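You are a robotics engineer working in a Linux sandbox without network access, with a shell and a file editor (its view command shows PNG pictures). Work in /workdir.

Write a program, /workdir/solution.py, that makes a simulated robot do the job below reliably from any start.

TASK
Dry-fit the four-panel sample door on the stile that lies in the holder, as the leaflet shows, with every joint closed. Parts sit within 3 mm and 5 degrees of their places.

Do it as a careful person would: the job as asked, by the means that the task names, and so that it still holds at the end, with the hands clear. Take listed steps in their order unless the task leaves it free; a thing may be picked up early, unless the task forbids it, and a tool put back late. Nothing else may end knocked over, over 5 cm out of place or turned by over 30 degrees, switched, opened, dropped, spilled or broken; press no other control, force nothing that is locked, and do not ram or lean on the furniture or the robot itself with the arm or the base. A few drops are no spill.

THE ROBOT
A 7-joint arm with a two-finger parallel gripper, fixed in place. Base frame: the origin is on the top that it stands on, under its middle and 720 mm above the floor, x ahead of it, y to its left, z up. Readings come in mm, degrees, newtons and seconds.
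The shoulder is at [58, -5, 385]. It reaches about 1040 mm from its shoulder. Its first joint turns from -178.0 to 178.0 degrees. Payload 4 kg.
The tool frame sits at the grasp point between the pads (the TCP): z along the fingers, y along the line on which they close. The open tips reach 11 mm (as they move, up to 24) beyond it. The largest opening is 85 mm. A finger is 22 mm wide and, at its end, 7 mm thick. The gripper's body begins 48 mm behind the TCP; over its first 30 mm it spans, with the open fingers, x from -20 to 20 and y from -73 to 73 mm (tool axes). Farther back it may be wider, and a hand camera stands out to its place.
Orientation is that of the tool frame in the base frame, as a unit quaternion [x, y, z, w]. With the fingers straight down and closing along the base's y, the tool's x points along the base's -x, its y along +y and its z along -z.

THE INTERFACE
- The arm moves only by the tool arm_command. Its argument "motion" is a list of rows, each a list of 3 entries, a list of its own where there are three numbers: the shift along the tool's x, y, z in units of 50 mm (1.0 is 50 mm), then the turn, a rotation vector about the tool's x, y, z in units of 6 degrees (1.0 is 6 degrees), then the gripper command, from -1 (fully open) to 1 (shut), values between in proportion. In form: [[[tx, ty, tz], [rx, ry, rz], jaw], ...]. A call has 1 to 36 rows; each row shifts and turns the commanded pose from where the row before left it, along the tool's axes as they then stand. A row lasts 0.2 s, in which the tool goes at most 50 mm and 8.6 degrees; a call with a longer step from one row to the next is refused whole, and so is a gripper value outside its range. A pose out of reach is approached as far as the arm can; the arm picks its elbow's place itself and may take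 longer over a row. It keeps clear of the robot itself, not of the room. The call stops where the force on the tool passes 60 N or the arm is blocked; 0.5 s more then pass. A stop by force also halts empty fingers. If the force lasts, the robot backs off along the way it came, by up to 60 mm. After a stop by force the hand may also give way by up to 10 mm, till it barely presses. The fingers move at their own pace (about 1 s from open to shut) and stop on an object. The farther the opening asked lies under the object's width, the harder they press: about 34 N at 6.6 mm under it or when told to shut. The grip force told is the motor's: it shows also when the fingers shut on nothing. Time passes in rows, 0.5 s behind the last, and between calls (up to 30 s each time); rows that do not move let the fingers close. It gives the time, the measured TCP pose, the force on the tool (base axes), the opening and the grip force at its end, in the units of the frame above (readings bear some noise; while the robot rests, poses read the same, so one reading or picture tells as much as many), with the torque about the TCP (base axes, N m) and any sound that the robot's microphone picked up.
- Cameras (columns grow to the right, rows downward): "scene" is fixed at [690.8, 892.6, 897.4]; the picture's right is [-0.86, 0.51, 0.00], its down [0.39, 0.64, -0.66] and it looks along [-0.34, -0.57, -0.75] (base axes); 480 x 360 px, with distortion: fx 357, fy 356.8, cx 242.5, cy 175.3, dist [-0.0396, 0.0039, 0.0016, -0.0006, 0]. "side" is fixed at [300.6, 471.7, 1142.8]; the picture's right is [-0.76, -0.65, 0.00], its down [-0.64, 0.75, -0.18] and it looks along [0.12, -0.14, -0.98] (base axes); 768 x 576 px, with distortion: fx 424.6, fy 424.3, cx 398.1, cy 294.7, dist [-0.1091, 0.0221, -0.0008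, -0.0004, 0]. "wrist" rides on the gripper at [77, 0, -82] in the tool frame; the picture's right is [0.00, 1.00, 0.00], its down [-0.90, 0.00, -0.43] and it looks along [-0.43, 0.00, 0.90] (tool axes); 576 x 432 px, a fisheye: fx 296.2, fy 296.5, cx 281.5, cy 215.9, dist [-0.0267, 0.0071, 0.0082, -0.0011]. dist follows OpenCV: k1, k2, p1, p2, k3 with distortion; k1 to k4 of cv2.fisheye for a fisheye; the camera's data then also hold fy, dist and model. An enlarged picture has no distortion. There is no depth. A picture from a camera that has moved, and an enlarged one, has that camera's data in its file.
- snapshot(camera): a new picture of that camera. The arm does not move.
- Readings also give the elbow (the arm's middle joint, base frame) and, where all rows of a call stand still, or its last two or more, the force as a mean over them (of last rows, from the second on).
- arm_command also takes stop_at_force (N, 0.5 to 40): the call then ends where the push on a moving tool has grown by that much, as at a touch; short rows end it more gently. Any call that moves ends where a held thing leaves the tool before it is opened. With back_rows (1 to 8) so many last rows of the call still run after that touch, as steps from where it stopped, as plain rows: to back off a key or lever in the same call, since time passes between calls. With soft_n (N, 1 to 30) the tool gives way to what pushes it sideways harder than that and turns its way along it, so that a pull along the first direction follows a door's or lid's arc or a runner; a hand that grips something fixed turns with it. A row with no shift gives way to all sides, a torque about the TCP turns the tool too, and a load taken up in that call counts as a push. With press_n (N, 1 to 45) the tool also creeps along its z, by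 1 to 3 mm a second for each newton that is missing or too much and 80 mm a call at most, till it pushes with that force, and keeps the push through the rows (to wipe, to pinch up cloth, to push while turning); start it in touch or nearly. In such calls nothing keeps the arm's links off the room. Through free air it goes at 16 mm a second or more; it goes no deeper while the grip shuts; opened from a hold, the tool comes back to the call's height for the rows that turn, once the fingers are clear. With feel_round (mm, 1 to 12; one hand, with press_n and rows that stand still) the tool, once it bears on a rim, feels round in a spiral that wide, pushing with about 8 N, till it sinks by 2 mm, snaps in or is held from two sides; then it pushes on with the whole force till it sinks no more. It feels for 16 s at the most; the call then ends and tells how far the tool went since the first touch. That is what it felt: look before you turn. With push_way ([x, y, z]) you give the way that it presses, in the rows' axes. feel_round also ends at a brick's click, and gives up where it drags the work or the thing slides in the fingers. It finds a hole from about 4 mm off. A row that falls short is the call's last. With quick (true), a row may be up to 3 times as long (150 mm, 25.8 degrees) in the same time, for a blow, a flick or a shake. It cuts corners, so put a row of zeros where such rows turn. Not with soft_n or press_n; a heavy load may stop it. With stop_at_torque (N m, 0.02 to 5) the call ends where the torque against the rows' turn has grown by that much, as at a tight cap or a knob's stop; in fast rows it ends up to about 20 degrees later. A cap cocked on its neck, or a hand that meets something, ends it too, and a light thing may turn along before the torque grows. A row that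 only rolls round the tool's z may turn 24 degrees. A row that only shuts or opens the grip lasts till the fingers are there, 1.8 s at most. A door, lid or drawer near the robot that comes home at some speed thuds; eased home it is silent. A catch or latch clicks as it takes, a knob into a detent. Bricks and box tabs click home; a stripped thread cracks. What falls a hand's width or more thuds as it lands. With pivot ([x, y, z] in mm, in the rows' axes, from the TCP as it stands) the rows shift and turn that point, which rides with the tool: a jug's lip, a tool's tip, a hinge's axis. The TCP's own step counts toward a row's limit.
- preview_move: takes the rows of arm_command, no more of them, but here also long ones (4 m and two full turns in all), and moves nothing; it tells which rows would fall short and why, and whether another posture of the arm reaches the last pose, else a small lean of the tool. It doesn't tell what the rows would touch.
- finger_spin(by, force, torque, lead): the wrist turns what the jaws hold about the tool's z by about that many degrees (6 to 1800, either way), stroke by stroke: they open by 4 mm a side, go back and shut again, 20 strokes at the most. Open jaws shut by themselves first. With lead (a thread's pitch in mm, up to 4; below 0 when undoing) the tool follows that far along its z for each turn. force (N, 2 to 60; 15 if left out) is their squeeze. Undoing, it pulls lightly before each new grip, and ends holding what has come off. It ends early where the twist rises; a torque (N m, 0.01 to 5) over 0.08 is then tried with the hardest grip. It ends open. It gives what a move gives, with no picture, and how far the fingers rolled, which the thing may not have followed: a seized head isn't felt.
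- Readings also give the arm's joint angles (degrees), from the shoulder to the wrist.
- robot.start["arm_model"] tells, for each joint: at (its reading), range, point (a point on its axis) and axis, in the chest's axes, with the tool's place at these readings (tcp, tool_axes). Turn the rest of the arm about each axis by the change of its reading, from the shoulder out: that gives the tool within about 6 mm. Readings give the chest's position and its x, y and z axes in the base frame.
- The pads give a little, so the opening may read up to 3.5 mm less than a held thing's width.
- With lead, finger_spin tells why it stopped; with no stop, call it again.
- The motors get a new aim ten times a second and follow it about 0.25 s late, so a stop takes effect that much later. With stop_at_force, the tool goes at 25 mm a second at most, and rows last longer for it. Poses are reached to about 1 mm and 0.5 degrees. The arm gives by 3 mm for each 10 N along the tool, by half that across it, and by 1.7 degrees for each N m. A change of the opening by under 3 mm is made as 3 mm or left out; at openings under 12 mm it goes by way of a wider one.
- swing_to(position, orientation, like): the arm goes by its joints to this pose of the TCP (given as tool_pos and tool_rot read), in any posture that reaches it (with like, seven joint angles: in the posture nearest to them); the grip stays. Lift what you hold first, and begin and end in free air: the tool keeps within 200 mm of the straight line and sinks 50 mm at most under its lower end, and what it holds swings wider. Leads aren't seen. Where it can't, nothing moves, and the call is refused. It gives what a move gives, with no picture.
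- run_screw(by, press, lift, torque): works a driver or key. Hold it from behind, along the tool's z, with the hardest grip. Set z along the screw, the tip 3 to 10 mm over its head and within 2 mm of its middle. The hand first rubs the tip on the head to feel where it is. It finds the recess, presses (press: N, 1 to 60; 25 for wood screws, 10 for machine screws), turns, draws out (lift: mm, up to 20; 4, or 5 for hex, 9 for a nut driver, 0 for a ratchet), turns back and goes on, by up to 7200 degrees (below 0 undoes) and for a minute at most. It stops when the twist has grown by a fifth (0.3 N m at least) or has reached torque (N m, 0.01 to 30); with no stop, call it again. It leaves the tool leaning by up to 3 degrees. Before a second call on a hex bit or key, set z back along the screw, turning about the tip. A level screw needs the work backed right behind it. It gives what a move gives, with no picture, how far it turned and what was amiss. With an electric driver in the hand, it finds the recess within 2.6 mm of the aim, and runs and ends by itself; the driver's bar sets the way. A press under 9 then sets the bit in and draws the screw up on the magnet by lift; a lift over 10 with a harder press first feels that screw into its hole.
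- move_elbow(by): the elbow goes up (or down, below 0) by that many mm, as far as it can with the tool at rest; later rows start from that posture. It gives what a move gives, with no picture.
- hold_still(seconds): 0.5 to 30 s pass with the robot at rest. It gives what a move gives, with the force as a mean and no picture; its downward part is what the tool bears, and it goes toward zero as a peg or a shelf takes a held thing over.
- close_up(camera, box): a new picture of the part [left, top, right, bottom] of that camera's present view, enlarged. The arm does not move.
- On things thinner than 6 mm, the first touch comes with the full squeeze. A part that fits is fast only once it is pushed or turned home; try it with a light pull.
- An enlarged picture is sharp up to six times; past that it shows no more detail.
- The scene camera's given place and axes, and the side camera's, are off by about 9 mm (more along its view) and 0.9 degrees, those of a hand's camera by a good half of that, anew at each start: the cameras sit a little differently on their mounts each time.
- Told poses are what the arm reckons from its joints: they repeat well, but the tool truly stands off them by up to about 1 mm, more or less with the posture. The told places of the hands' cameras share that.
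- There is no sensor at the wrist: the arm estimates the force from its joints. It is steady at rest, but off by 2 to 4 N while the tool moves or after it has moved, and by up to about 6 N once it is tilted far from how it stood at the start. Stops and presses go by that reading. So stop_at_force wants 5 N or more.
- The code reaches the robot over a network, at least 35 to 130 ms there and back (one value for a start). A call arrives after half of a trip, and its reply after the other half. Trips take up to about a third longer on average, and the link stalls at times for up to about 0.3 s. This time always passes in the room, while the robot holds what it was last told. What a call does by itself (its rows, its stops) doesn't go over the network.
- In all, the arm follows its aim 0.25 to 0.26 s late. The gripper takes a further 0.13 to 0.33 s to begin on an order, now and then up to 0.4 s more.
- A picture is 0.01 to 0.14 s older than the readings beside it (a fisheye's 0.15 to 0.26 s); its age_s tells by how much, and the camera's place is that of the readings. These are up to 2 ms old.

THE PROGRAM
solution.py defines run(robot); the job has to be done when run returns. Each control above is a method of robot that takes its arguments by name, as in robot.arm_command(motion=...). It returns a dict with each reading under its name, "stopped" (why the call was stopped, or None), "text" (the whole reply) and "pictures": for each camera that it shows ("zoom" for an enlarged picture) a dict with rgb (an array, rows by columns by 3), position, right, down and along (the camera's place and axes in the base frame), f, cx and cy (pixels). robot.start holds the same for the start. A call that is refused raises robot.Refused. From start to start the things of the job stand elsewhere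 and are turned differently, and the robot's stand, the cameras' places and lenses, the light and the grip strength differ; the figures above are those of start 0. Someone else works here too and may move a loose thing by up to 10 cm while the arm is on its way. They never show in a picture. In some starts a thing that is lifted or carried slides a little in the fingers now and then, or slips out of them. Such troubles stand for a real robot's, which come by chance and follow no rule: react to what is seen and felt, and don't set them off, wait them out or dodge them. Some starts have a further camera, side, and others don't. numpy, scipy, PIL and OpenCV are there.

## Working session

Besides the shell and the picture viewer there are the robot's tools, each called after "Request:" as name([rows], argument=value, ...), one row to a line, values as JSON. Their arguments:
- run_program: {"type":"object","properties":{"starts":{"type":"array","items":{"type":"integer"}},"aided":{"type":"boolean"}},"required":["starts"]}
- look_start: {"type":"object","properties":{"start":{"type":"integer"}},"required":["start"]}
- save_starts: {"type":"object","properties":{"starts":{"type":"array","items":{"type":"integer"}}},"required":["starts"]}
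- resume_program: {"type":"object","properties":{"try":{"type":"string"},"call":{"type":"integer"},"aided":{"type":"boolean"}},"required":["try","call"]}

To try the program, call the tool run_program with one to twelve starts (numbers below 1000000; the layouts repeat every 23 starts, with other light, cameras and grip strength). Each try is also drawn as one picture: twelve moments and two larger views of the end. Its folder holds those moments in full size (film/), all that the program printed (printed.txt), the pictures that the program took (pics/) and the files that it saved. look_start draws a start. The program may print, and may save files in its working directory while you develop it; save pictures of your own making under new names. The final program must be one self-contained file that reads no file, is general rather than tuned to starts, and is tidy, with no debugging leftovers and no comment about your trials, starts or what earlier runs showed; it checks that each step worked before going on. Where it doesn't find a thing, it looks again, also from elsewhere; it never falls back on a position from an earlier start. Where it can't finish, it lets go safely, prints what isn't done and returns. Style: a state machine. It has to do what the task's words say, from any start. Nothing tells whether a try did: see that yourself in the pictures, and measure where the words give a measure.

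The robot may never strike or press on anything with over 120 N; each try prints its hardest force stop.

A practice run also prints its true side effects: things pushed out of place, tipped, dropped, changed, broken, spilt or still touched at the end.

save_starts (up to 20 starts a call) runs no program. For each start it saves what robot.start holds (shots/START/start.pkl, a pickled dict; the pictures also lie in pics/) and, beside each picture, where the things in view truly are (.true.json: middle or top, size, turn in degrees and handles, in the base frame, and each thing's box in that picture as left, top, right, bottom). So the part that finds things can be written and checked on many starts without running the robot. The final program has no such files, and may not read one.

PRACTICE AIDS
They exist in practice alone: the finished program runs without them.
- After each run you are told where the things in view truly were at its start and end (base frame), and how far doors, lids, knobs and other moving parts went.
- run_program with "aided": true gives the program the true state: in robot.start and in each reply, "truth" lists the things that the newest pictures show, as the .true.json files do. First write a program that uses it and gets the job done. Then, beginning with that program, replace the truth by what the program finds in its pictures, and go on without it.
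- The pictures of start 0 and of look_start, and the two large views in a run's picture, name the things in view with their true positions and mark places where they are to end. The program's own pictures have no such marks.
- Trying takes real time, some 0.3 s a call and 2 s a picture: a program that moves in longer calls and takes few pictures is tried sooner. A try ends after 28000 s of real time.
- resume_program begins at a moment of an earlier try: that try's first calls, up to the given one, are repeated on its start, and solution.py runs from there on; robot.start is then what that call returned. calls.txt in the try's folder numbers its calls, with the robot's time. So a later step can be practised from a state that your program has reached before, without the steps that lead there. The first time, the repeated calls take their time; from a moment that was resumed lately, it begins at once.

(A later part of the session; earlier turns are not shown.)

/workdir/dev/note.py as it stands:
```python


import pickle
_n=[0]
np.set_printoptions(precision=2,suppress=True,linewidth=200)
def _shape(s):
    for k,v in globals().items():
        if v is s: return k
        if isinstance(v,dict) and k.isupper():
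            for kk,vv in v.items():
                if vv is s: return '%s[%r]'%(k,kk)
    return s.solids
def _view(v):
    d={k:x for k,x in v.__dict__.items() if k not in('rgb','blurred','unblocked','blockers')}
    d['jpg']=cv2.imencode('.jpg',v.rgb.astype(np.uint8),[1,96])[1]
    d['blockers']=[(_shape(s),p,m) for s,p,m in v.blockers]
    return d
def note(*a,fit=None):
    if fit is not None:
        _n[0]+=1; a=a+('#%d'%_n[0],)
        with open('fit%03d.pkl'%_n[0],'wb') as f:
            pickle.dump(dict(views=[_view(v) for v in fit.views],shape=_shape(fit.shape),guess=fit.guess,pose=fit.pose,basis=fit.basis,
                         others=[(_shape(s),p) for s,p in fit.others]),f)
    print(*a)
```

```bash
cd /workdir && ls -la . src dev && wc -l src/*.py && cat build.sh && cat src/a_geom.py
```

```text
.:
total 100
drwxr-xr-x  8 agent agent  4096 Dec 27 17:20 .
drwxr-xr-x 22 root  root   4096 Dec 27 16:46 ..
-rw-r--r--  1 agent agent   138 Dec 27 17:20 build.sh
drwxr-xr-x  3 agent agent  4096 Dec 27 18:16 dev
drwxr-xr-x  2 agent agent  4096 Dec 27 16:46 pics
drwxr-xr-x 34 agent agent  4096 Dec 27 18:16 runs
drwxr-xr-x 14 agent agent  4096 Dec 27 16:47 shots
-rw-r--r--  1 agent agent 62801 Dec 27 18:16 solution.py
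drwxr-xr-x  2 agent agent  4096 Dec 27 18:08 src
drwxr-xr-x  3 agent agent  4096 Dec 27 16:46 start0

dev:
total 104
drwxr-xr-x 3 agent agent  4096 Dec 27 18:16 .
drwxr-xr-x 8 agent agent  4096 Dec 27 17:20 ..
-rw-r--r-- 1 agent agent 15042 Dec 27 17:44 f_job_v1.py
-rw-r--r-- 1 agent agent  1103 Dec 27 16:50 kin.py
-rw-r--r-- 1 agent agent  3089 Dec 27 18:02 lib.py
-rw-r--r-- 1 agent agent   408 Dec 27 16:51 mont.py
-rw-r--r-- 1 agent agent   921 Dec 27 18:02 note.py
-rw-r--r-- 1 agent agent   219 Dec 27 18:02 show.py
drwxr-xr-x 2 agent agent  4096 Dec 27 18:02 src_v1
-rw-r--r-- 1 agent agent   225 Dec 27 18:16 sum.sh
-rw-r--r-- 1 agent agent   722 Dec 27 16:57 t1.py
-rw-r--r-- 1 agent agent   752 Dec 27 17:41 t10.py
-rw-r--r-- 1 agent agent   589 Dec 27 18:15 t11.py
-rw-r--r-- 1 agent agent   525 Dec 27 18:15 t12.py
-rw-r--r-- 1 agent agent  1118 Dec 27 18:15 t13.py
-rw-r--r-- 1 agent agent   751 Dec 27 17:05 t2.py
-rw-r--r-- 1 agent agent   855 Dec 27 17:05 t3.py
-rw-r--r-- 1 agent agent   489 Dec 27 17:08 t4.py
-rw-r--r-- 1 agent agent   881 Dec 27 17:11 t5.py
-rw-r--r-- 1 agent agent  1745 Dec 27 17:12 t6.py
-rw-r--r-- 1 agent agent  1175 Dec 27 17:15 t7.py
-rw-r--r-- 1 agent agent   847 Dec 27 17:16 t8.py
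-rw-r--r-- 1 agent agent   481 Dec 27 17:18 t9.py

src:
total 76
drwxr-xr-x 2 agent agent  4096 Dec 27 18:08 .
drwxr-xr-x 8 agent agent  4096 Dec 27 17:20 ..
-rw-r--r-- 1 agent agent  9955 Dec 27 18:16 a_geom.py
-rw-r--r-- 1 agent agent 12048 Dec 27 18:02 b_vision.py
-rw-r--r-- 1 agent agent  6433 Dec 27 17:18 c_survey.py
-rw-r--r-- 1 agent agent  7335 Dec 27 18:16 d_arm.py
-rw-r--r-- 1 agent agent  8112 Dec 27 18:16 e_bench.py
-rw-r--r-- 1 agent agent  2211 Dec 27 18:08 f_plan.py
-rw-r--r-- 1 agent agent 15786 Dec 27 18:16 h_job.py
  255 src/a_geom.py
  231 src/b_vision.py
  126 src/c_survey.py
  155 src/d_arm.py
  158 src/e_bench.py
   46 src/f_plan.py
  324 src/h_job.py
 1295 total
cd /workdir; cat src/[a-z]_*.py dev/note.py "$@" > solution.py; python3 -m pyflakes solution.py 2>/dev/null; python3 -c "import solution"
import collections
import enum
import functools
import itertools

import cv2
import numpy as np
from scipy.optimize import least_squares, linear_sum_assignment
from scipy.spatial import ConvexHull, cKDTree
from scipy.spatial.transform import Rotation


# ----------------------------------------------------------------------------
# Rigid poses: 4 x 4 matrices, in millimetres and degrees
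# ----------------------------------------------------------------------------

def pose_of(position=(0, 0, 0), turn=(0, 0, 0)):
    """The pose with this position and rotation vector."""
    pose = np.eye(4)
    pose[:3, :3] = Rotation.from_rotvec(np.radians(turn)).as_matrix()
    pose[:3, 3] = position
    return pose


def shift(x=0.0, y=0.0, z=0.0):
    return pose_of((x, y, z))


def spin(x=0.0, y=0.0, z=0.0):
    return pose_of(turn=(x, y, z))


def twist_of(pose):
    """Position and rotation vector of a pose, as six numbers."""
    return np.r_[pose[:3, 3], np.degrees(Rotation.from_matrix(pose[:3, :3]).as_rotvec())]


def from_twist(twist):
    return pose_of(twist[:3], twist[3:])


def inverse(pose):
    return np.linalg.inv(pose)


def between(a, b):
    """The twist that takes pose a to pose b, in the axes of a."""
    return twist_of(inverse(a) @ b)


def apply(pose, points):
    return np.asarray(points, float) @ pose[:3, :3].T + pose[:3, 3]


def yaw_of(pose):
    return np.degrees(np.arctan2(pose[1, 0], pose[0, 0]))


def wrap(angle):
    return (angle + 180.0) % 360.0 - 180.0


def norm(vectors):
    return np.linalg.norm(vectors, axis=-1)


def raised(pose, by):
    return shift(z=by) @ pose


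def at_height(pose, z):
    return raised(pose, z - pose[2, 3])


def hand_down(yaw, lean=0.0):
    """Fingers down, camera toward yaw; a positive lean tips the hand away from its camera."""
    return spin(z=yaw) @ spin(y=-lean) @ spin(x=180)


# ----------------------------------------------------------------------------
# Shapes: unions of convex solids. Every part has x along the door, y through
# it and z up, about its own middle.
# ----------------------------------------------------------------------------

class Shape:
    """Convex solids, each given by its corners, with sample points along the outer edges."""

    def __init__(self, solids, spacing=2.0):
        self.solids, planes = solids, []
        for corners in solids:
            faces = ConvexHull(corners).equations
            planes.append(faces[np.unique(faces.round(4) + 0.0, axis=0, return_index=True)[1]])
        self.planes = np.vstack(planes)
        self.starts = np.cumsum([0] + [len(p) for p in planes[:-1]])
        self.low, self.high = np.vstack(solids).min(0), np.vstack(solids).max(0)
        edges = []
        for corners, faces in zip(solids, planes):
            on = np.abs(corners @ faces[:, :3].T + faces[:, 3]) < 1e-3
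            for i, j in itertools.combinations(range(len(corners)), 2):
                if (on[i] & on[j]).sum() == 2:
                    edges.append(self.edge(corners[i], corners[j], faces[on[i] & on[j], :3], spacing))
        self.points, self.tangents, self.faces = map(np.concatenate, zip(*edges))
        self.lines = np.repeat(np.arange(len(edges)), [len(e[0]) for e in edges])

    def edge(self, a, b, faces, spacing):
        """Points, tangents and face normals where this edge is not buried in another solid."""
        count = round(norm(b - a) / spacing - 0.4)
        points = a + (b - a) * (np.arange(count)[:, None] + 0.5) / max(count, 1)
        for mix in ((1, -0.2), (-0.2, 1)):
            points = points[~self.holds(points + 0.05 * np.dot(mix, faces))]
        count = len(points)
        return points, np.tile((b - a) / norm(b - a), (count, 1)), np.tile(faces, (count, 1, 1))

    def distance(self, points):
        """About how far outside the solid each point lies; below zero inside."""
        heights = points @ self.planes[:, :3].T + self.planes[:, 3]
        return np.maximum.reduceat(heights, self.starts, axis=1).min(1)

    def holds(self, points):
        return self.distance(points) < 0

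    def hides(self, eye, points, margin):
        """Which points this solid hides from the eye (both in its own frame)."""
        heights = points @ self.planes[:, :3].T + self.planes[:, 3] - margin
        rates = (eye - points) @ self.planes[:, :3].T
        rates[np.abs(rates) < 1e-9] = 1e-9
        crossing = -heights / rates
        enters = np.maximum.reduceat(np.where(rates < 0, crossing, 0), self.starts, axis=1)
        leaves = np.minimum.reduceat(np.where(rates > 0, crossing, 1), self.starts, axis=1)
        return (leaves > enters).any(1)

    def above(self, z):
        """Keep only the edges above this height."""
        keep = self.points[:, 2] > z
        self.points, self.tangents = self.points[keep], self.tangents[keep]
        self.faces, self.lines = self.faces[keep], self.lines[keep]
        return self

    def corners(self):
        return box(*np.column_stack([self.low, self.high]).ravel())


def clearance(shape, pose, things):
    """About how far a shape stays from the nearest of some (shape, pose) things."""
    return min((min(other.distance(apply(inverse(place) @ pose, shape.points)).min(),
                    shape.distance(apply(inverse(pose) @ place, other.points[::2])).min())
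                for other, place in things), default=np.inf)


def box(x0, x1, y0, y1, z0, z1):
    return np.array(list(itertools.product((x0, x1), (y0, y1), (z0, z1))), float)


def slab(length, width, z0, z1, x=0.0, y=0.0):
    return box(x - length / 2, x + length / 2, y - width / 2, y + width / 2, z0, z1)


def tenon(length, height, x=0.0):
    """A tongue with chamfered upper and lower ends."""
    half, cut = height / 2, 2 * CHAMFER
    return np.vstack([slab(length, TONGUE, LEAD_IN - half, half - LEAD_IN, x),
                      slab(length - cut, TONGUE - cut, -half, half, x)])


THICK = 26.0            # of stiles, rails and muntins
GROOVE = 7.6            # width of the grooves
GROOVE_DEPTH = 8.0
TONGUE = 7.0            # thickness of tenons and panel rims
CHAMFER = 1.25          # width of the chamfers on tenons and rims
LEAD_IN = 2.1           # length of a tenon's chamfer
TENON = 24.3            # length of a rail's tenons
RAIL = 140.0            # a rail from shoulder to shoulder
STILE_LENGTH = 424.0
STILE_HEIGHT = 40.0
STILE_TOP = 52.0        # top of the stile in the holder
RAIL_WIDTH = {"wide": 60.0, "lock": 50.0, "narrow": 40.0}
RAIL_PLACE = {"wide": -170.0, "lock": -15.0, "narrow": 180.0}
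BAY_WIDTH = {"short": 100.0, "long": 150.0}
BAY_PLACE = {"short": -90.0, "long": 85.0}
PANEL_HEIGHT = 70.5
MUNTIN_HEIGHT = 30.0
HAND_CAMERA = (77.0, 0.0, -82.0)


def cheeks(length, height):
    return [slab(length, (THICK - GROOVE) / 2, -height / 2, height / 2, y=side * (THICK + GROOVE) / 4)
            for side in (-1, 1)]


def stile_shape():
    ends = [-STILE_LENGTH / 2, STILE_LENGTH / 2]
    ends[1:1] = [x + side * (RAIL_WIDTH[name] / 2 - 8.8)
                 for name, x in RAIL_PLACE.items() for side in (-1, 1)]
    tops = (20, -6, 12, -6, 12, -6, 20)
    core = [box(a, b, -GROOVE / 2, GROOVE / 2, -20, top) for a, b, top in zip(ends, ends[1:], tops)]
    return Shape(cheeks(STILE_LENGTH, STILE_HEIGHT) + core).above(6)


def rail_shape(name):
    half = RAIL_WIDTH[name] / 2
    left = -half if name == "wide" else GROOVE_DEPTH - half
    right = half if name == "narrow" else half - GROOVE_DEPTH
    core = box(left, right, -GROOVE / 2, GROOVE / 2, -RAIL / 2, RAIL / 2)
    return Shape(cheeks(2 * half, RAIL) + [core, tenon(2 * half - 18, RAIL + 2 * TENON)])


def muntin_shape(bay):
    body, core = BAY_WIDTH[bay] - 2, MUNTIN_HEIGHT - 2 * GROOVE_DEPTH
    stubs = [tenon(7.0, core, side * (body + 7) / 2) for side in (-1, 1)]
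    return Shape(cheeks(body, MUNTIN_HEIGHT) + [slab(body, GROOVE, -core / 2, core / 2)] + stubs)


def panel_shape(bay):
    def layer(inset, thickness):
        half = PANEL_HEIGHT / 2 - inset
        return slab(BAY_WIDTH[bay] + 14 - 2 * inset, thickness, -half, half)

    return Shape([np.vstack([layer(0, TONGUE - 2 * CHAMFER), layer(1.5, TONGUE)]),
                  np.vstack([layer(9.6, TONGUE), layer(21, 16)])])


def finger_reach(opening):
    """How far the finger tips reach beyond the TCP."""
    return float(np.interp(opening, (0, 26, 50, 70, 85), (24, 23.5, 20.5, 16, 11)))


@functools.cache
def hand_shape(opening, with_camera=True):
    """The gripper with its camera in the tool frame, about as it takes up room."""
    half, tip = opening / 2, finger_reach(opening)
    knuckle = float(np.interp(opening, (0, 40, 85), (63, 67, 73)))
    solids = [slab(40, 76, -100, -48)]
    if with_camera:
        solids += [slab(76, 90, -260, -95), box(-50, -25, -18, 18, -120, -80),
                   box(66, 101, -18, 18, -110, -80), box(30, 88, -46, 46, -170, -135)]
    for side in (-1, 1):
        solids.append(slab(23, 10, tip - 40, tip, y=side * (half + 5)))
        solids.append(np.vstack([slab(38, 20, tip - 44, tip - 36, y=side * (half + 10)),
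                                 slab(38, 60, -85, -62, y=side * (knuckle - 30))]))
    return Shape(solids, spacing=6.0)


STILE = stile_shape()
LOOSE_STILE = Shape([slab(STILE_LENGTH, THICK, -20, 20)])
RAILS = {name: rail_shape(name) for name in RAIL_WIDTH}
RAIL_TOPS = Shape([solid + (x, 0, (STILE_HEIGHT + RAIL) / 2) for name, x in RAIL_PLACE.items()
                   for solid in RAILS[name].solids]).above(130)
MUNTINS = {bay: muntin_shape(bay) for bay in BAY_WIDTH}
PANELS = {bay: panel_shape(bay) for bay in BAY_WIDTH}
HOLDER = Shape([slab(470, 100, 0, 12)]
               + [slab(22, 67, 12, 36, x=s * 224) for s in (-1, 1)]
               + [slab(89, 20, 12, 36, x=s * 145.5, y=t * 23.5) for s in (-1, 1) for t in (-1, 1)])
BLOCK = Shape([slab(100, 270, 0, 34)])
STAND = Shape([slab(130, 220, 0, 12)]
              + [slab(130, 7, 12, 20, y=y + s * 8) for y in (-90, -30, 30, 90) for s in (-1, 1)])
```

```bash
cd /workdir && cat src/b_vision.py src/c_survey.py
```

```text
# ----------------------------------------------------------------------------
# Vision: fitting the edges of known shapes to pictures
# ----------------------------------------------------------------------------

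class View:
    """A picture with its lens, its pose and the solids that may block its sight."""

    def __init__(self, picture, correction=np.eye(4)):
        self.rgb = np.asarray(picture["rgb"], np.float32)
        axes = np.column_stack([picture["right"], picture["down"], picture["along"]])
        self.told = pose_of(picture["position"],
                            np.degrees(Rotation.from_matrix(axes).as_rotvec()))
        self.pose = self.told @ correction
        self.focal = np.array([picture["f"], picture.get("fy", picture["f"])], float)
        self.centre = np.array([picture["cx"], picture["cy"]], float)
        self.model, self.dist = picture.get("model"), picture.get("dist")
        self.size = np.array(self.rgb.shape[1::-1])
        self.blockers = []
        self.blurred = {}
        self.unblocked = None

    def project(self, points):
        """Pixels of points in the base frame; far outside for those out of sight."""
        p = apply(inverse(self.pose), points)
        flat = p[..., :2] / np.maximum(p[..., 2:], 1e-3)
        r = np.maximum(norm(flat), 1e-9)[..., None]
        if self.model == "fisheye":
            angle = np.arctan(r)
            flat = flat / r * angle * np.polyval([*self.dist[::-1], 1], angle ** 2)
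        elif self.model == "radial":
            k1, k2, p1, p2, k3 = self.dist
            x, y, rr = flat[..., :1], flat[..., 1:], np.minimum(r * r, 4)
            flat = flat * np.polyval([k3, k2, k1, 1], rr) + np.concatenate(
                [2 * p1 * x * y + p2 * (rr + 2 * x * x), p1 * (rr + 2 * y * y) + 2 * p2 * x * y], -1)
        return np.where(r < 2.2, flat * self.focal + self.centre, -1e4)

    def shows(self, pixels, margin=3):
        return ((pixels > margin) & (pixels < self.size - 1 - margin)).all(-1)

    def sees(self, points, blockers):
        seen = self.shows(self.project(points))
        for shape, pose, margin in blockers + self.blockers:
            local = inverse(pose)
            seen[seen] = ~shape.hides(apply(local, self.pose[:3, 3]), apply(local, points[seen]),
                                      margin)
        return seen

    def clear(self):
        """The pixels that none of the blockers covers."""
        if self.unblocked is None:
            covered = np.zeros(self.rgb.shape[:2], np.uint8)
            for shape, pose, _ in self.blockers:
                for solid in shape.solids:
                    rim = (solid[:, None] + solid) / 2
                    pixels = self.project(apply(pose, rim.reshape(-1, 3)))
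                    pixels = pixels[pixels[:, 0] > -1e3].astype(np.int32)
                    if len(pixels):
                        cv2.fillConvexPoly(covered, cv2.convexHull(pixels), 1)
            self.unblocked = cv2.dilate(covered, np.ones((13, 13))) == 0
        return self.unblocked

    def sample(self, pixels, blur):
        if blur not in self.blurred:
            self.blurred[blur] = cv2.GaussianBlur(self.rgb, (0, 0), blur)
        grid = pixels.reshape(len(pixels), -1, 2).astype(np.float32)
        colours = cv2.remap(self.blurred[blur], grid, None, cv2.INTER_LINEAR,
                            borderMode=cv2.BORDER_REPLICATE)
        return colours.reshape(*pixels.shape[:-1], 3)


class Probe:
    """What one picture shows across each visible edge point of a shape."""

    def __init__(self, view, shape, pose, others, reach, step=1):
        points = apply(pose, shape.points)
        blockers = [(shape, pose, -0.05)] + [(s, p, 0.3) for s, p in others]
        eye = apply(inverse(pose), view.pose[:3, 3])
        fronts = (np.einsum("nij,nj->ni", shape.faces, eye - shape.points) > 0).sum(1)
        index = np.flatnonzero(fronts > 0)
        index = index[view.sees(points[index], blockers)]
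        pixels = view.project(points[index])
        along = view.project(points[index] + shape.tangents[index] @ pose[:3, :3].T) - pixels
        depth = norm(points[index] - view.pose[:3, 3])
        facing = norm(along) * depth / view.focal[0]
        keep = (facing > 0.12) & ~self.crowded(pixels, along, depth, shape.lines[index])
        self.index, self.pixels = index[keep], pixels[keep]
        self.weight = np.minimum(facing[keep] * 1.5, 1) * np.where(fronts[self.index] == 1, 1.0, 0.5)
        along = along[keep] / norm(along[keep])[:, None]
        self.normal = along[:, ::-1] * (1, -1)
        self.step, self.reach = step, reach
        local = shape.points[self.index]
        self.slopes = np.column_stack(
            [((view.project(apply(pose @ from_twist(0.02 * unit), local)) - self.pixels)
              * self.normal).sum(1) for unit in np.eye(6)]) / (0.02 * step)
        self.offsets = np.zeros((len(local), 2 * reach + 1))
        self.peaks = self.offsets.copy()
        if len(local):
            self.find_peaks(view, along)

    @staticmethod
    def crowded(pixels, along, depth, lines):
        """Points that lie too close beside a nearer, parallel edge to be told from it."""
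        hidden = np.zeros(len(pixels), bool)
        if len(pixels) > 1:
            unit = along / np.maximum(norm(along), 1e-6)[:, None]
            radius = max(4.0, 1.5 * np.percentile(norm(along), 90))
            i, j = cKDTree(pixels).query_pairs(radius, output_type="ndarray").T
            across = np.abs(((pixels[j] - pixels[i]) * unit[i, ::-1] * (1, -1)).sum(1))
            close = (lines[i] != lines[j]) & (across < 3) & (np.abs((unit[i] * unit[j]).sum(1)) > 0.95)
            close &= np.abs(depth[i] - depth[j]) > 3
            hidden[np.where(depth[i] > depth[j], i, j)[close]] = True
        return hidden

    def find_peaks(self, view, along):
        across = np.arange(-self.reach - 2, self.reach + 3) * self.step
        grid = (self.pixels[:, None, None] + across[:, None, None] * self.normal[:, None, None]
                + np.array([-2, -1, 0, 1, 2])[:, None] * 1.2 * along[:, None, None])
        colours = view.sample(grid, 0.7 * self.step).mean(2)
        rise = norm(colours[:, 2:] - colours[:, :-2]) / 2
        left, mid, right = rise[:, :-2], rise[:, 1:-1], rise[:, 2:]
        strength = np.maximum(mid - 1.5, 0)
        strength *= (mid >= left) & (mid > right) & view.shows(grid[:, 2:-2, 2], 1)
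        self.peaks = strength / (strength + 7)
        bend = np.minimum(left - 2 * mid + right, -1e-6)
        self.offsets = (np.arange(-self.reach, self.reach + 1)
                        + np.clip(0.5 * (left - right) / bend, -0.5, 0.5))

    def match(self, twist, width):
        """The offset and the worth of the best edge near where the twist puts each point."""
        worth = self.peaks * np.exp(-0.5 * ((self.offsets - (self.slopes @ twist)[:, None]) / width) ** 2)
        best = worth.argmax(1)[:, None]
        return (np.take_along_axis(self.offsets, best, 1)[:, 0],
                np.take_along_axis(worth, best, 1)[:, 0])


class Fit:
    """The pose of a shape that best explains its edges in some pictures.

    spread holds the expected error of the guess, as a twist about the pivot.
    score is the share of the visible edges that were found, and support the
    same for the edges that fix each axis.
    """

    REACH = 30

    def __init__(self, views, shape, guess, spread, others=(), pivot=(0, 0, 0)):
        self.views, self.shape, self.others = views, shape, list(others)
        self.guess = self.pose = guess
        self.basis = np.diag(np.asarray(spread, float))
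        self.basis[:3, 3:] = np.radians(np.cross(pivot, self.basis[3:, 3:])).T
        self.support, self.seen = np.zeros(6), np.zeros(6)
        self.covariance = self.basis @ self.basis.T
        self.count, self.score = 0, 0.0
        slopes = np.vstack([probe.slopes for probe in self.probes(1)]) @ self.basis
        if len(slopes) < 8:
            return
        travel = 2.5 * np.percentile(norm(slopes), 90)
        while travel > 3:
            step = int(np.ceil(travel / self.REACH))
            self.search(travel / step, step)
            travel = 5 * step * (step > 1)
        for widths in ((2.5, 2, 1.5, 1.2), (1.5, 1.2, 1.0), (1.0, 1.0)):
            self.refine(widths)

    def probes(self, reach, step=1):
        return [Probe(v, self.shape, self.pose, self.others, reach, step) for v in self.views]

    def search(self, travel, step):
        """Scatter poses that move the edges by up to travel steps, then finer ones round the best."""
        probes = self.probes(self.REACH + 8, step)
        slopes = np.vstack([probe.slopes for probe in probes]) @ self.basis
        if len(slopes) < 8:
            return
        table = np.vstack([probe.peaks * probe.weight[:, None] for probe in probes])
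        axes = np.linalg.eigh(slopes.T @ slopes)[1]
        unit = 1 / np.maximum(np.percentile(np.abs(slopes @ axes), 98, 0), 1e-6)
        telling = np.minimum(norm(slopes @ axes * unit), 1.5)
        table *= (telling / telling.mean())[:, None]
        thin = slice(None, None, len(slopes) // 500 + 1)
        slopes, table = slopes[thin].astype(np.float32), np.pad(table[thin], ((0, 0), (1, 1)))
        columns = np.arange(table.shape[1])
        off = np.linalg.solve(self.basis, between(self.guess, self.pose))
        random = np.random.default_rng(0)
        cloud, size = np.zeros((1, 6)), travel / 2
        for width, keep in ((travel / 6 + 1, 150), (travel / 12 + 1, 60), (1.5, 30), (1.1, 10), (0.9, 1)):
            soft = (table[:, None] * np.exp(-0.5 * ((columns[:, None] - columns) / width) ** 2)).max(2)
            jumps = random.standard_t(3, (2400, 6)) * np.minimum(size * unit, 1.0)
            cloud = np.vstack([cloud, np.resize(cloud, jumps.shape) + jumps @ axes.T])
            column = np.clip(cloud.astype(np.float32) @ slopes.T + len(columns) / 2, 0, len(columns) - 1)
            score = soft[np.arange(len(soft)), column.astype(np.int16)].sum(1)
            score -= 0.4 * ((cloud + off) ** 2).sum(1)
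            cloud, size = cloud[np.argsort(-score)[:keep]], 0.5 * width
        self.pose = self.pose @ from_twist(self.basis @ cloud[0])

    def refine(self, widths):
        probes = self.probes(7)
        slopes = np.vstack([p.slopes for p in probes])
        if not len(slopes):
            return
        share = np.concatenate([p.weight for p in probes])
        prior = inverse(self.basis @ self.basis.T)
        off, twist = between(self.guess, self.pose), np.zeros(6)
        for width in widths:
            offset, worth = map(np.concatenate, zip(*(p.match(twist, width) for p in probes)))
            weighted = slopes.T * worth * share / 1.5
            self.covariance = inverse(weighted @ slopes + prior)
            twist = self.covariance @ (weighted @ offset - prior @ off)
        self.pose = self.pose @ from_twist(twist)
        found = worth > 0.2
        pull = (slopes / np.maximum(np.abs(slopes).max(0), 1e-9)) ** 2 * share[:, None]
        self.seen = pull.sum(0)
        self.support = found @ pull / np.maximum(self.seen, 1e-9)
        self.count, self.score = len(found), float(found @ share / share.sum())


def calibrate(sightings, stile):
    """How the hand camera sits on its mount, from (view, fit) pairs of the stile in the holder."""
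    arm_error = np.diag([0.35, 0.35, 0.35, 0.05, 0.05, 0.05]) ** 2
    seen = [(view.told, inverse(view.pose) @ fit.pose,
             np.linalg.cholesky(inverse(fit.covariance + arm_error)).T) for view, fit in sightings]
    spread = np.array([4, 4, 6, 0.6, 0.6, 0.6, 30, 30, 0.4, 0.08, 0.05, 5])

    def errors(x):
        mount, pose = from_twist(x[:6]), stile @ from_twist(x[6:])
        return np.concatenate([w @ between(pose, told @ mount @ relative)
                               for told, relative, w in seen] + [x / spread])

    best = least_squares(errors, np.zeros(12), loss="soft_l1", f_scale=2.0)
    return from_twist(best.x[:6]), stile @ from_twist(best.x[6:]), float(np.abs(best.fun).max())


# ----------------------------------------------------------------------------
# Survey: finding things on the bench without a guess
# ----------------------------------------------------------------------------

class Survey:
    """Pictures laid flat onto level planes, in which the top outlines of things are sought."""

    CELL = 3.0
    BINS = 12

    def __init__(self, views, middle=(250, 0), half=900):
        self.views = views
        self.origin = np.asarray(middle[:2], float) - half
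        steps = np.arange(0, 2 * half, self.CELL)
        self.grid = np.stack(np.meshgrid(steps, steps), -1) + self.origin
        self.planes = {}
        self.bench, self.bare = self.find_bench()

    def flatten(self, view, z):
        """The picture as it falls on the plane at height z, and where that is valid."""
        points = np.dstack([self.grid, np.full(self.grid.shape[:2], z)])
        pixels = view.project(points)
        cells = np.clip(pixels, 0, view.size - 1).astype(int)
        valid = view.shows(pixels) & view.clear()[cells[..., 1], cells[..., 0]]
        return view.sample(pixels, 0.7), valid

    def find_bench(self):
        """The cells within the bench top, and those where its green shows."""
        bare = np.zeros(self.grid.shape[:2], bool)
        for view in self.views:
            flat, valid = self.flatten(view, 0.0)
            bare |= valid & is_green(flat)
        bare = cv2.morphologyEx(bare.astype(np.uint8), cv2.MORPH_OPEN, np.ones((3, 3)))
        _, labels, stats, _ = cv2.connectedComponentsWithStats(bare)
        large = np.isin(labels, 1 + np.flatnonzero(stats[1:, cv2.CC_STAT_AREA] > 400))
        bench = np.zeros_like(bare)
        if large.any():
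            cv2.fillConvexPoly(bench, cv2.convexHull(cv2.findNonZero(large.astype(np.uint8))), 1)
        return cv2.dilate(bench, np.ones((21, 21))) > 0, bare > 0

    def edges(self, z):
        """For each direction of a normal, how plainly the pictures show an edge at this height."""
        if z not in self.planes:
            angles = np.pi * np.arange(self.BINS) / self.BINS
            total = np.zeros((self.BINS, *self.grid.shape[:2]), np.float32)
            count = np.zeros(self.grid.shape[:2], np.float32)
            for view in self.views:
                flat, valid = self.flatten(view, z)
                gx, gy = (cv2.Sobel(flat, cv2.CV_32F, *axis) / 8 for axis in ((1, 0), (0, 1)))
                xx, xy, yy = (gx * gx).sum(2), (gx * gy).sum(2), (gy * gy).sum(2)
                strength = np.sqrt(xx + yy)
                strength = valid * strength / (strength + 12) / (xx + yy + 1e-3)
                for k, angle in enumerate(angles):
                    agree = (xx - yy) * float(np.cos(2 * angle)) + 2 * xy * float(np.sin(2 * angle))
                    total[k] += np.maximum(agree * strength, 0)
                count += valid
            total /= np.maximum(count, 1)
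            self.planes[z] = np.stack([cv2.GaussianBlur(t, (0, 0), 0.8) for t in total])
        return self.planes[z]

    def cells(self, points):
        return np.rint((np.asarray(points)[..., :2] - self.origin) / self.CELL).astype(int)

    def claim(self, shape, pose):
        """Leave the room that a known thing takes out of further searches."""
        taken = np.zeros(self.bare.shape, np.uint8)
        cv2.fillConvexPoly(taken, cv2.convexHull(self.cells(apply(pose, shape.corners()))), 1)
        self.bench = self.bench & (taken == 0)

    def stands_free(self, shape, pose):
        """Whether the bench shows round most of a place, and not within it."""
        rim = np.array([(x, y, 0) for x in np.linspace(-1, 1, 9) for y in (-1, 1)] + [(-1, 0, 0), (1, 0, 0)])
        shares = []
        for points in (rim * (shape.high + 9), rim * (shape.high - 7)):
            columns, rows = np.clip(self.cells(apply(pose, points)), 0, len(self.bare) - 1).T
            shares.append(self.bare[rows, columns].mean())
        return shares[0] > 0.4 and shares[1] < 0.3

    def candidates(self, outline, count=4):
        """The likeliest places, as (score, pose on the bench), of an outline of (z, length, width, x, y)."""
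        height, width = self.bare.shape
        spots = np.flatnonzero(self.bench & ~self.bare)
        if not len(spots):
            return []
        sides = []
        for z, length, across, x, y in outline:
            for axis, (run, gap) in enumerate(((length, across), (across, length))):
                marks = np.linspace(-0.45, 0.45, int(np.clip(run / 14, 3, 14))) * run
                points = np.array(list(itertools.product(marks, (-gap / 2, gap / 2))))
                sides.append((z, axis, (points[:, ::-1] if axis else points) + (x, y)))
        yaws = np.arange(0, 180, 1.5 if outline[0][1] > 300 else 3.0)
        best, best_yaw = np.zeros(len(spots)), np.zeros(len(spots))
        for yaw in yaws:
            sums, weights = np.zeros((2, len(spots)), np.float32), np.zeros(2)
            for z, axis, points in sides:
                normal = round((yaw + 90 * (1 - axis)) * self.BINS / 180) % self.BINS
                plane = self.edges(z)[normal].ravel()
                steps = np.rint(points @ spin(z=yaw)[:2, :2].T / self.CELL).astype(int) @ (1, width)
                for step in steps:
                    sums[axis] += plane.take(spots + step, mode="clip")
                weights[axis] += len(steps)
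            score = np.sqrt(sums[0] * sums[1] / weights.prod())
            best_yaw[score > best] = yaw
            best = np.maximum(best, score)
        places, found = self.grid.reshape(-1, 2)[spots], []
        for _ in range(count):
            k = best.argmax()
            found.append((float(best[k]), shift(*places[k]) @ spin(z=best_yaw[k])))
            best[norm(places - places[k]) < 15] = 0
        return found


def is_green(rgb):
    red, green, blue = np.moveaxis(rgb, -1, 0)
    return (green > 1.12 * red + 2) & (green > 0.98 * blue)


HOLDER_OUTLINE = ([(STILE_TOP, STILE_LENGTH, THICK, 0, 0), (12, 470, 100, 0, 0)]
                  + [(36, 22, 67, s * 224, 0) for s in (-1, 1)]
                  + [(36, 89, 67, s * 145.5, 0) for s in (-1, 1)])
STILE_OUTLINE = [(STILE_HEIGHT, STILE_LENGTH, THICK, 0, 0)]
MUNTIN_OUTLINE = {bay: [(MUNTIN_HEIGHT, width - 2, THICK, 0, 0)] for bay, width in BAY_WIDTH.items()}
BLOCK_OUTLINE = [(34, 100, 270, 0, 0)]
STAND_OUTLINE = [(12, 130, 220, 0, 0)] + [(20, 130, 23, 0, y) for y in (-90, -30, 30, 90)]
```

```bash
cd /workdir && cat src/d_arm.py src/e_bench.py
```

```text
# ----------------------------------------------------------------------------
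# The arm: reach, moves and pictures
# ----------------------------------------------------------------------------

class Trouble(Exception):
    """A step did not work out."""


class Arm:
    """The robot, with the pose that it was last told (aim) and the pose that it reads (pose)."""

    FULL_OPENING = 85.0

    def __init__(self, robot):
        self.robot = robot
        model = robot.start["arm_model"]
        shoulder, elbow, wrist = (np.array(model["point"][i]) for i in (1, 3, 5))
        self.shoulder = np.array([*model["point"][0][:2], shoulder[2]]) + robot.start["chest position"]
        self.links = norm(np.array([elbow - shoulder, wrist - elbow, model["tcp"] - wrist]))
        self.limits = np.array(model["range"])
        self.jaw = -1.0
        self.mount = np.eye(4)
        self.read(robot.start)
        self.aim = self.pose
        self.wrist_lens = View(robot.start["pictures"]["wrist"])
        self.camera = inverse(self.pose) @ self.wrist_lens.told

    def read(self, reply):
        self.reply = reply
        self.pose = pose_of(reply["tool_pos"], np.degrees(Rotation.from_quat(reply["tool_rot"]).as_rotvec()))
        self.force = np.array(reply.get("mean force", reply["wrist_force"]), float)
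        self.opening = reply["gripper_width"]
        self.stopped = reply.get("stopped")

    # -- reach

    def posture(self, tool):
        """Joint angles for a tool pose with the elbow up, and the room left to the joint limits."""
        upper, fore, hand = self.links
        x, y, z = tool[:3, 3] - hand * tool[:3, 2] - self.shoulder
        cosine = (x * x + y * y + z * z - upper ** 2 - fore ** 2) / (2 * upper * fore)
        elbow = np.arccos(np.clip(cosine, -1, 1))
        base = np.arctan2(y, x)
        lift = np.arctan2(np.hypot(x, y), z) - np.arctan2(fore * np.sin(elbow), upper + fore * np.cos(elbow))
        base, lift, elbow = np.degrees([base, lift, elbow])
        rest = (spin(y=-lift - elbow) @ spin(z=-base) @ tool @ spin(z=180))[:3, :3]
        roll, pitch, turn = np.degrees([np.arctan2(rest[1, 2], rest[0, 2]), np.arccos(np.clip(rest[2, 2], -1, 1)),
                                        np.arctan2(rest[2, 1], -rest[2, 0])])
        if abs(roll) > 120:
            roll, pitch, turn = wrap(roll + 180), -pitch, wrap(turn + 180)
        joints = np.array([base, lift, 0, elbow, -roll, pitch, -turn])
        room = np.minimum(joints - self.limits[:, 0], self.limits[:, 1] - joints)
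        room[3] = min(2.5 * (self.limits[3, 1] - elbow), elbow - 22)
        return joints, float(room.min())

    def room(self, *tools):
        return min(self.posture(tool)[1] for tool in tools)

    def bearing(self, point):
        return float(np.degrees(np.arctan2(*(np.asarray(point)[:2] - self.shoulder[:2])[::-1])))

    def way_to(self, goal):
        """Poses from here to the goal, in which the wrist keeps off the base and never winds up."""
        def describe(tool, roll):
            wrist = (tool[:3, 3] - self.links[2] * tool[:3, 2] - self.shoulder)[:2]
            yaw = np.degrees(np.arctan2(tool[0, 1], -tool[1, 1]))
            roll += wrap(yaw - self.bearing(wrist + self.shoulder[:2]) - roll)
            return np.r_[wrist, tool[2, 3], roll, between(hand_down(yaw), tool)[3:]]

        start = describe(self.aim, self.reply["joint angles"][6])
        end = describe(goal, self.posture(goal)[0][6])
        nearest = min(norm(start[:2]), norm(end[:2]), 260)
        count = int(np.ceil(max(norm((end - start)[:2]) / 45, abs(end - start)[3] / 12, 1)))
        poses = []
        for x, y, z, roll, *tilt in np.linspace(start, end, count + 1)[1:]:
            bearing, radius = np.degrees(np.arctan2(y, x)), max(np.hypot(x, y), nearest)
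            tool = hand_down(bearing + roll) @ spin(*tilt)
            tool[:3, 3] = self.shoulder + radius * spin(z=bearing)[:3, 0] + self.links[2] * tool[:3, 2]
            poses.append(at_height(tool, z))
        return poses

    def looking_at(self, point, yaw, lean, distance, ahead=0.0):
        """The tool pose that has the point this far from the camera, so many degrees above its axis."""
        tool = hand_down(yaw, lean)
        sight = apply(tool @ self.camera @ spin(x=ahead), (0, 0, distance))
        return shift(*(point - sight)) @ tool

    # -- moves

    def follow(self, poses, step=30.0, turn=6.0, rest=1, **options):
        """Go through the poses in straight rows; False if a call was stopped on the way."""
        rows, last = [], self.aim
        for goal in poses:
            start, twist = last, between(last, goal)
            count = int(np.ceil(max(norm(twist[:3]) / step, norm(twist[3:]) / turn, 1e-6)))
            for k in range(1, count + 1):
                pose = start @ from_twist(twist * k / count)
                rows.append((between(last, pose), pose))
                last = pose
        rows += [(np.zeros(6), last)] * rest
        for first in range(0, len(rows), 36):
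            batch = rows[first:first + 36]
            motion = [[(t[:3] / 50).tolist(), (t[3:] / 6).tolist(), self.jaw] for t, _ in batch]
            self.read(self.robot.arm_command(motion=motion, **options))
            self.aim = batch[-1][1]
            error = between(self.aim, self.pose)
            if self.stopped or norm(error[:3]) > 15 or norm(error[3:]) > 5:
                self.aim = self.pose
                return False
        return True

    def move(self, *poses, **options):
        """Go through free air; being stopped is trouble."""
        if not self.follow(poses, **options):
            raise Trouble(f"the arm stopped short: {self.stopped}")
        error = between(self.aim, self.pose)
        drift = np.r_[0.3 * error[:3] if norm(error[:3]) < 1.2 else 0.8 * error[:3],
                      error[3:] * (norm(error[3:]) > 0.8)]
        self.aim = self.aim @ from_twist(drift)

    def set_jaw(self, opening):
        """The opening that the fingers take during the next move."""
        self.jaw = float(np.clip(1 - 2 * opening / self.FULL_OPENING, -1, 1))

    def grip(self, opening):
        self.set_jaw(opening)
        self.follow([], rest=4)

    # -- pictures

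    def snapshot(self):
        return self.wrist_view(self.robot.snapshot(camera="wrist")["pictures"]["wrist"])

    def close_up(self, points, margin=10.0):
        """An enlarged picture of the hand camera that holds those of the points that it can see."""
        lens = self.wrist_lens
        lens.pose, lens.blockers = self.pose @ self.camera @ self.mount, [self.hand()]
        pixels = lens.project(points[lens.sees(points, [])])
        if not len(pixels):
            return self.snapshot()
        low, high = pixels.min(0) - margin, pixels.max(0) + margin
        half = np.clip((high - low) / 2, lens.size[0] / 12, lens.size / 2)
        middle = np.clip((low + high) / 2, half, lens.size - half)
        frame = np.r_[middle - half, middle + half].round().tolist()
        return self.wrist_view(self.robot.close_up(camera="wrist", box=frame)["pictures"]["zoom"])

    def wrist_view(self, picture):
        view = View(picture, self.mount)
        view.blockers = [self.hand()]
        return view

    def hand(self):
        return hand_shape(round(self.opening), with_camera=False), self.pose, 1.0


# ----------------------------------------------------------------------------
# The parts of the door and where things are on the bench
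# ----------------------------------------------------------------------------

class Part:
    """A piece of the door, with its seat in the frame of the stile in the holder."""

    def __init__(self, step, kind, size, shape, x, z):
        self.step, self.kind, self.size, self.shape = step, kind, size, shape
        self.name = f"{size} {kind} (step {step})"
        self.seat = shift(x, 0, z)
        self.reversible = kind in ("panel", "muntin") or size == "lock"
        self.closing_axis = 0 if kind == "rail" else 1
        self.width = 2 * shape.high[self.closing_axis]
        self.gates = self.find_gates()
        self.pose = None
        self.fitted = False

    def find_gates(self):
        """The heights over its seat at which it has to find an opening."""
        if self.kind in ("rail", "stile"):
            return [TENON, TENON - GROOVE_DEPTH]
        shoulder = STILE_HEIGHT / 2 + RAIL - self.seat[2, 3] - self.shape.low[2]
        return [shoulder + TENON, shoulder] + [shoulder - GROOVE_DEPTH] * (self.kind == "muntin")

    def grips(self):
        """Ways to hold it for fitting, as (cost, pose of the tool in the part's frame)."""
        if self.kind == "rail":
            return [((lean + 28) / 5, shift(z=RAIL / 2 - 12) @ hand_down(side, lean))
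                    for lean in (-28, -18, -8, 4) for side in (-90, 90)]
        half = self.shape.high[0]
        tips = self.shape.high[2] - {"panel": 32, "muntin": 21, "stile": 27}[self.kind]
        grips = []
        for lean, x in itertools.product((0, 10, 15, 20, 25, 30, -12), (0, 15, 24, 31, 38, 45)):
            if x <= (0 if self.kind == "stile" else half - 24):
                grip = shift(x, 0, tips) @ hand_down(0, lean) @ shift(z=-finger_reach(self.width))
                end_hidden = apply(grip, HAND_CAMERA)[0] < half + 8
                cost = abs(lean) / 8 + x / 20 + 3 * end_hidden
                grips += [(cost, grip), (cost, spin(z=180) @ grip)]
        return grips


def door_parts():
    """The parts in the order of the leaflet's steps."""
    floor = STILE_HEIGHT / 2 - GROOVE_DEPTH
    core = MUNTIN_HEIGHT - 2 * GROOVE_DEPTH
    parts = [Part(2, "rail", name, RAILS[name], x, (STILE_HEIGHT + RAIL) / 2) for name, x in RAIL_PLACE.items()]
    for step, kind, shapes, z in ((3, "panel", PANELS, floor + PANEL_HEIGHT / 2),
                                  (4, "muntin", MUNTINS, floor + PANEL_HEIGHT + core / 2),
                                  (5, "panel", PANELS, floor + core + 1.5 * PANEL_HEIGHT)):
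        parts += [Part(step, kind, bay, shapes[bay], x, z) for bay, x in BAY_PLACE.items()]
    return parts + [Part(6, "stile", "top", LOOSE_STILE, 0, STILE_HEIGHT + RAIL)]


class Bench:
    """What is known of the things on the bench."""

    ON_BENCH = (4, 4, 1.5, 0.2, 0.2, 2)

    def __init__(self):
        self.parts = door_parts()
        self.door = None
        self.racks = {}

    def things(self, *without):
        """Shapes and poses of all that is known."""
        known = [(STILE, self.door), (HOLDER, at_height(self.door, 0))] + list(self.racks.items())
        known += [(p.shape, p.pose) for p in self.parts if p.pose is not None and p not in without]
        return [thing for thing in known if not any(thing[0] is shape for shape in without)]

    def near(self, point, *without, within=260):
        return [(shape, pose) for shape, pose in self.things(*without)
                if shape.distance(apply(inverse(pose), [point]))[0] < within]

    def rails(self):
        return [part for part in self.parts if part.kind == "rail"]

    def loose(self, kind=None):
        return [p for p in self.parts if not p.fitted and kind in (None, p.kind)]

    def find_door(self, views, middle):
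        """Find the stile in the holder, and which way round it lies."""
        for _, holder in Survey(views, middle, 400).candidates(HOLDER_OUTLINE, 3):
            fits = [Fit([view], STILE, raised(holder, STILE_TOP - STILE_HEIGHT / 2), (6, 6, 5, 0.5, 0.5, 1),
                        [(HOLDER, holder)]) for view in views]
            fits = [fit for fit in fits if fit.score > 0.85 and fit.count > 300]
            darker = sum(mortise_contrast(fit.views[0], fit.pose) for fit in fits)
            if abs(darker) > 20:
                x, y, _ = np.mean([fit.pose[:3, 3] for fit in fits], 0)
                self.door = shift(x, y, STILE_TOP - STILE_HEIGHT / 2) @ spin(z=yaw_of(holder) + 180 * (darker < 0))
                return True
        return False

    def find_loose_parts(self, views):
        """Find every part that is not yet in the door; those that don't show are left without a pose."""
        for part in self.loose():
            part.pose = None
        self.racks = {}
        survey = Survey(views, self.door[:3, 3], 700)
        survey.claim(HOLDER, self.door)
        for kind, rack, outline, slots, z in (("rail", BLOCK, BLOCK_OUTLINE, (-100, 0, 100), 104),
                                              ("panel", STAND, STAND_OUTLINE, (-90, -30, 30, 90), 47.25)):
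            pose = self.best_place(survey, rack, [p for _, p in survey.candidates(outline, 3)], 0.6)
            if pose is not None:
                self.racks[rack] = pose
                self.share_out(views, self.loose(kind), [pose @ shift(0, y, z) for y in slots])
        for part in self.loose("stile") + self.loose("muntin")[::-1]:
            height = 2 * part.shape.high[2]
            outline = STILE_OUTLINE if part.kind == "stile" else MUNTIN_OUTLINE[part.size]
            places = [raised(p, height / 2) for _, p in survey.candidates(outline, 12)
                      if survey.stands_free(part.shape, p)]
            part.pose = self.best_place(survey, part.shape, places[:4], 0.75)

    def best_place(self, survey, shape, places, least):
        fits = [Fit(survey.views, shape, pose, self.ON_BENCH, self.near(pose[:3, 3])) for pose in places]
        best = max(fits, key=lambda fit: fit.score + fit.support[:2].min(), default=None)
        note("place", [(round(f.score, 2), f.support[:2].round(2)) for f in fits])
        if best is None or best.score < least:
            return None
        survey.claim(shape, best.pose)
        return best.pose

    def share_out(self, views, parts, slots):
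        """Tell which of the parts stands in which slot of a rack."""
        if not parts:
            return
        fits = {shape: [Fit(views, shape, slot, (1.5, 1.5, 1, 0.7, 0.7, 0.7), self.near(slot[:3, 3]))
                        for slot in slots] for shape in {part.shape for part in parts}}
        scores = np.array([[(fit.score + fit.support[0]) / 2 for fit in fits[part.shape]] for part in parts])
        note("slots", scores.round(2).tolist())
        for i, j in zip(*linear_sum_assignment(-scores)):
            if scores[i, j] > 0.5:
                parts[i].pose = fits[parts[i].shape][j].pose


def mortise_contrast(view, stile):
    """How much darker the groove is where only this way round would have mortises."""
    x = np.r_[np.linspace(-166, -152, 6), np.linspace(-28, -4, 10)]
    points = [apply(stile, np.column_stack([side * x, 0 * x, 0 * x + 12])) for side in (1, -1)]
    seen = view.sees(points[0], []) & view.sees(points[1], [])
    if not seen.any():
        return 0.0
    mortise, groove = (view.sample(view.project(p[seen]), 0.7).mean() for p in points)
    return float(groove - mortise)


def groove_evidence(fit):
    """Above zero if a rail's groove shows on the side where its fit has it, below zero if on the other."""
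    evidence = 0.0
    for view, (sign, pose) in itertools.product(fit.views, ((1, fit.pose), (-1, fit.pose @ spin(z=180)))):
        probe = Probe(view, fit.shape, pose, fit.others, 4)
        x, y, _ = np.abs(fit.shape.points[probe.index]).T
        in_groove = (y < GROOVE / 2 + 0.1) & (x > fit.shape.high[0] - GROOVE_DEPTH - 0.1)
        evidence += sign * (probe.match(np.zeros(6), 1.0)[1][in_groove] - 0.2).sum()
    note("groove", evidence)
    return evidence
```

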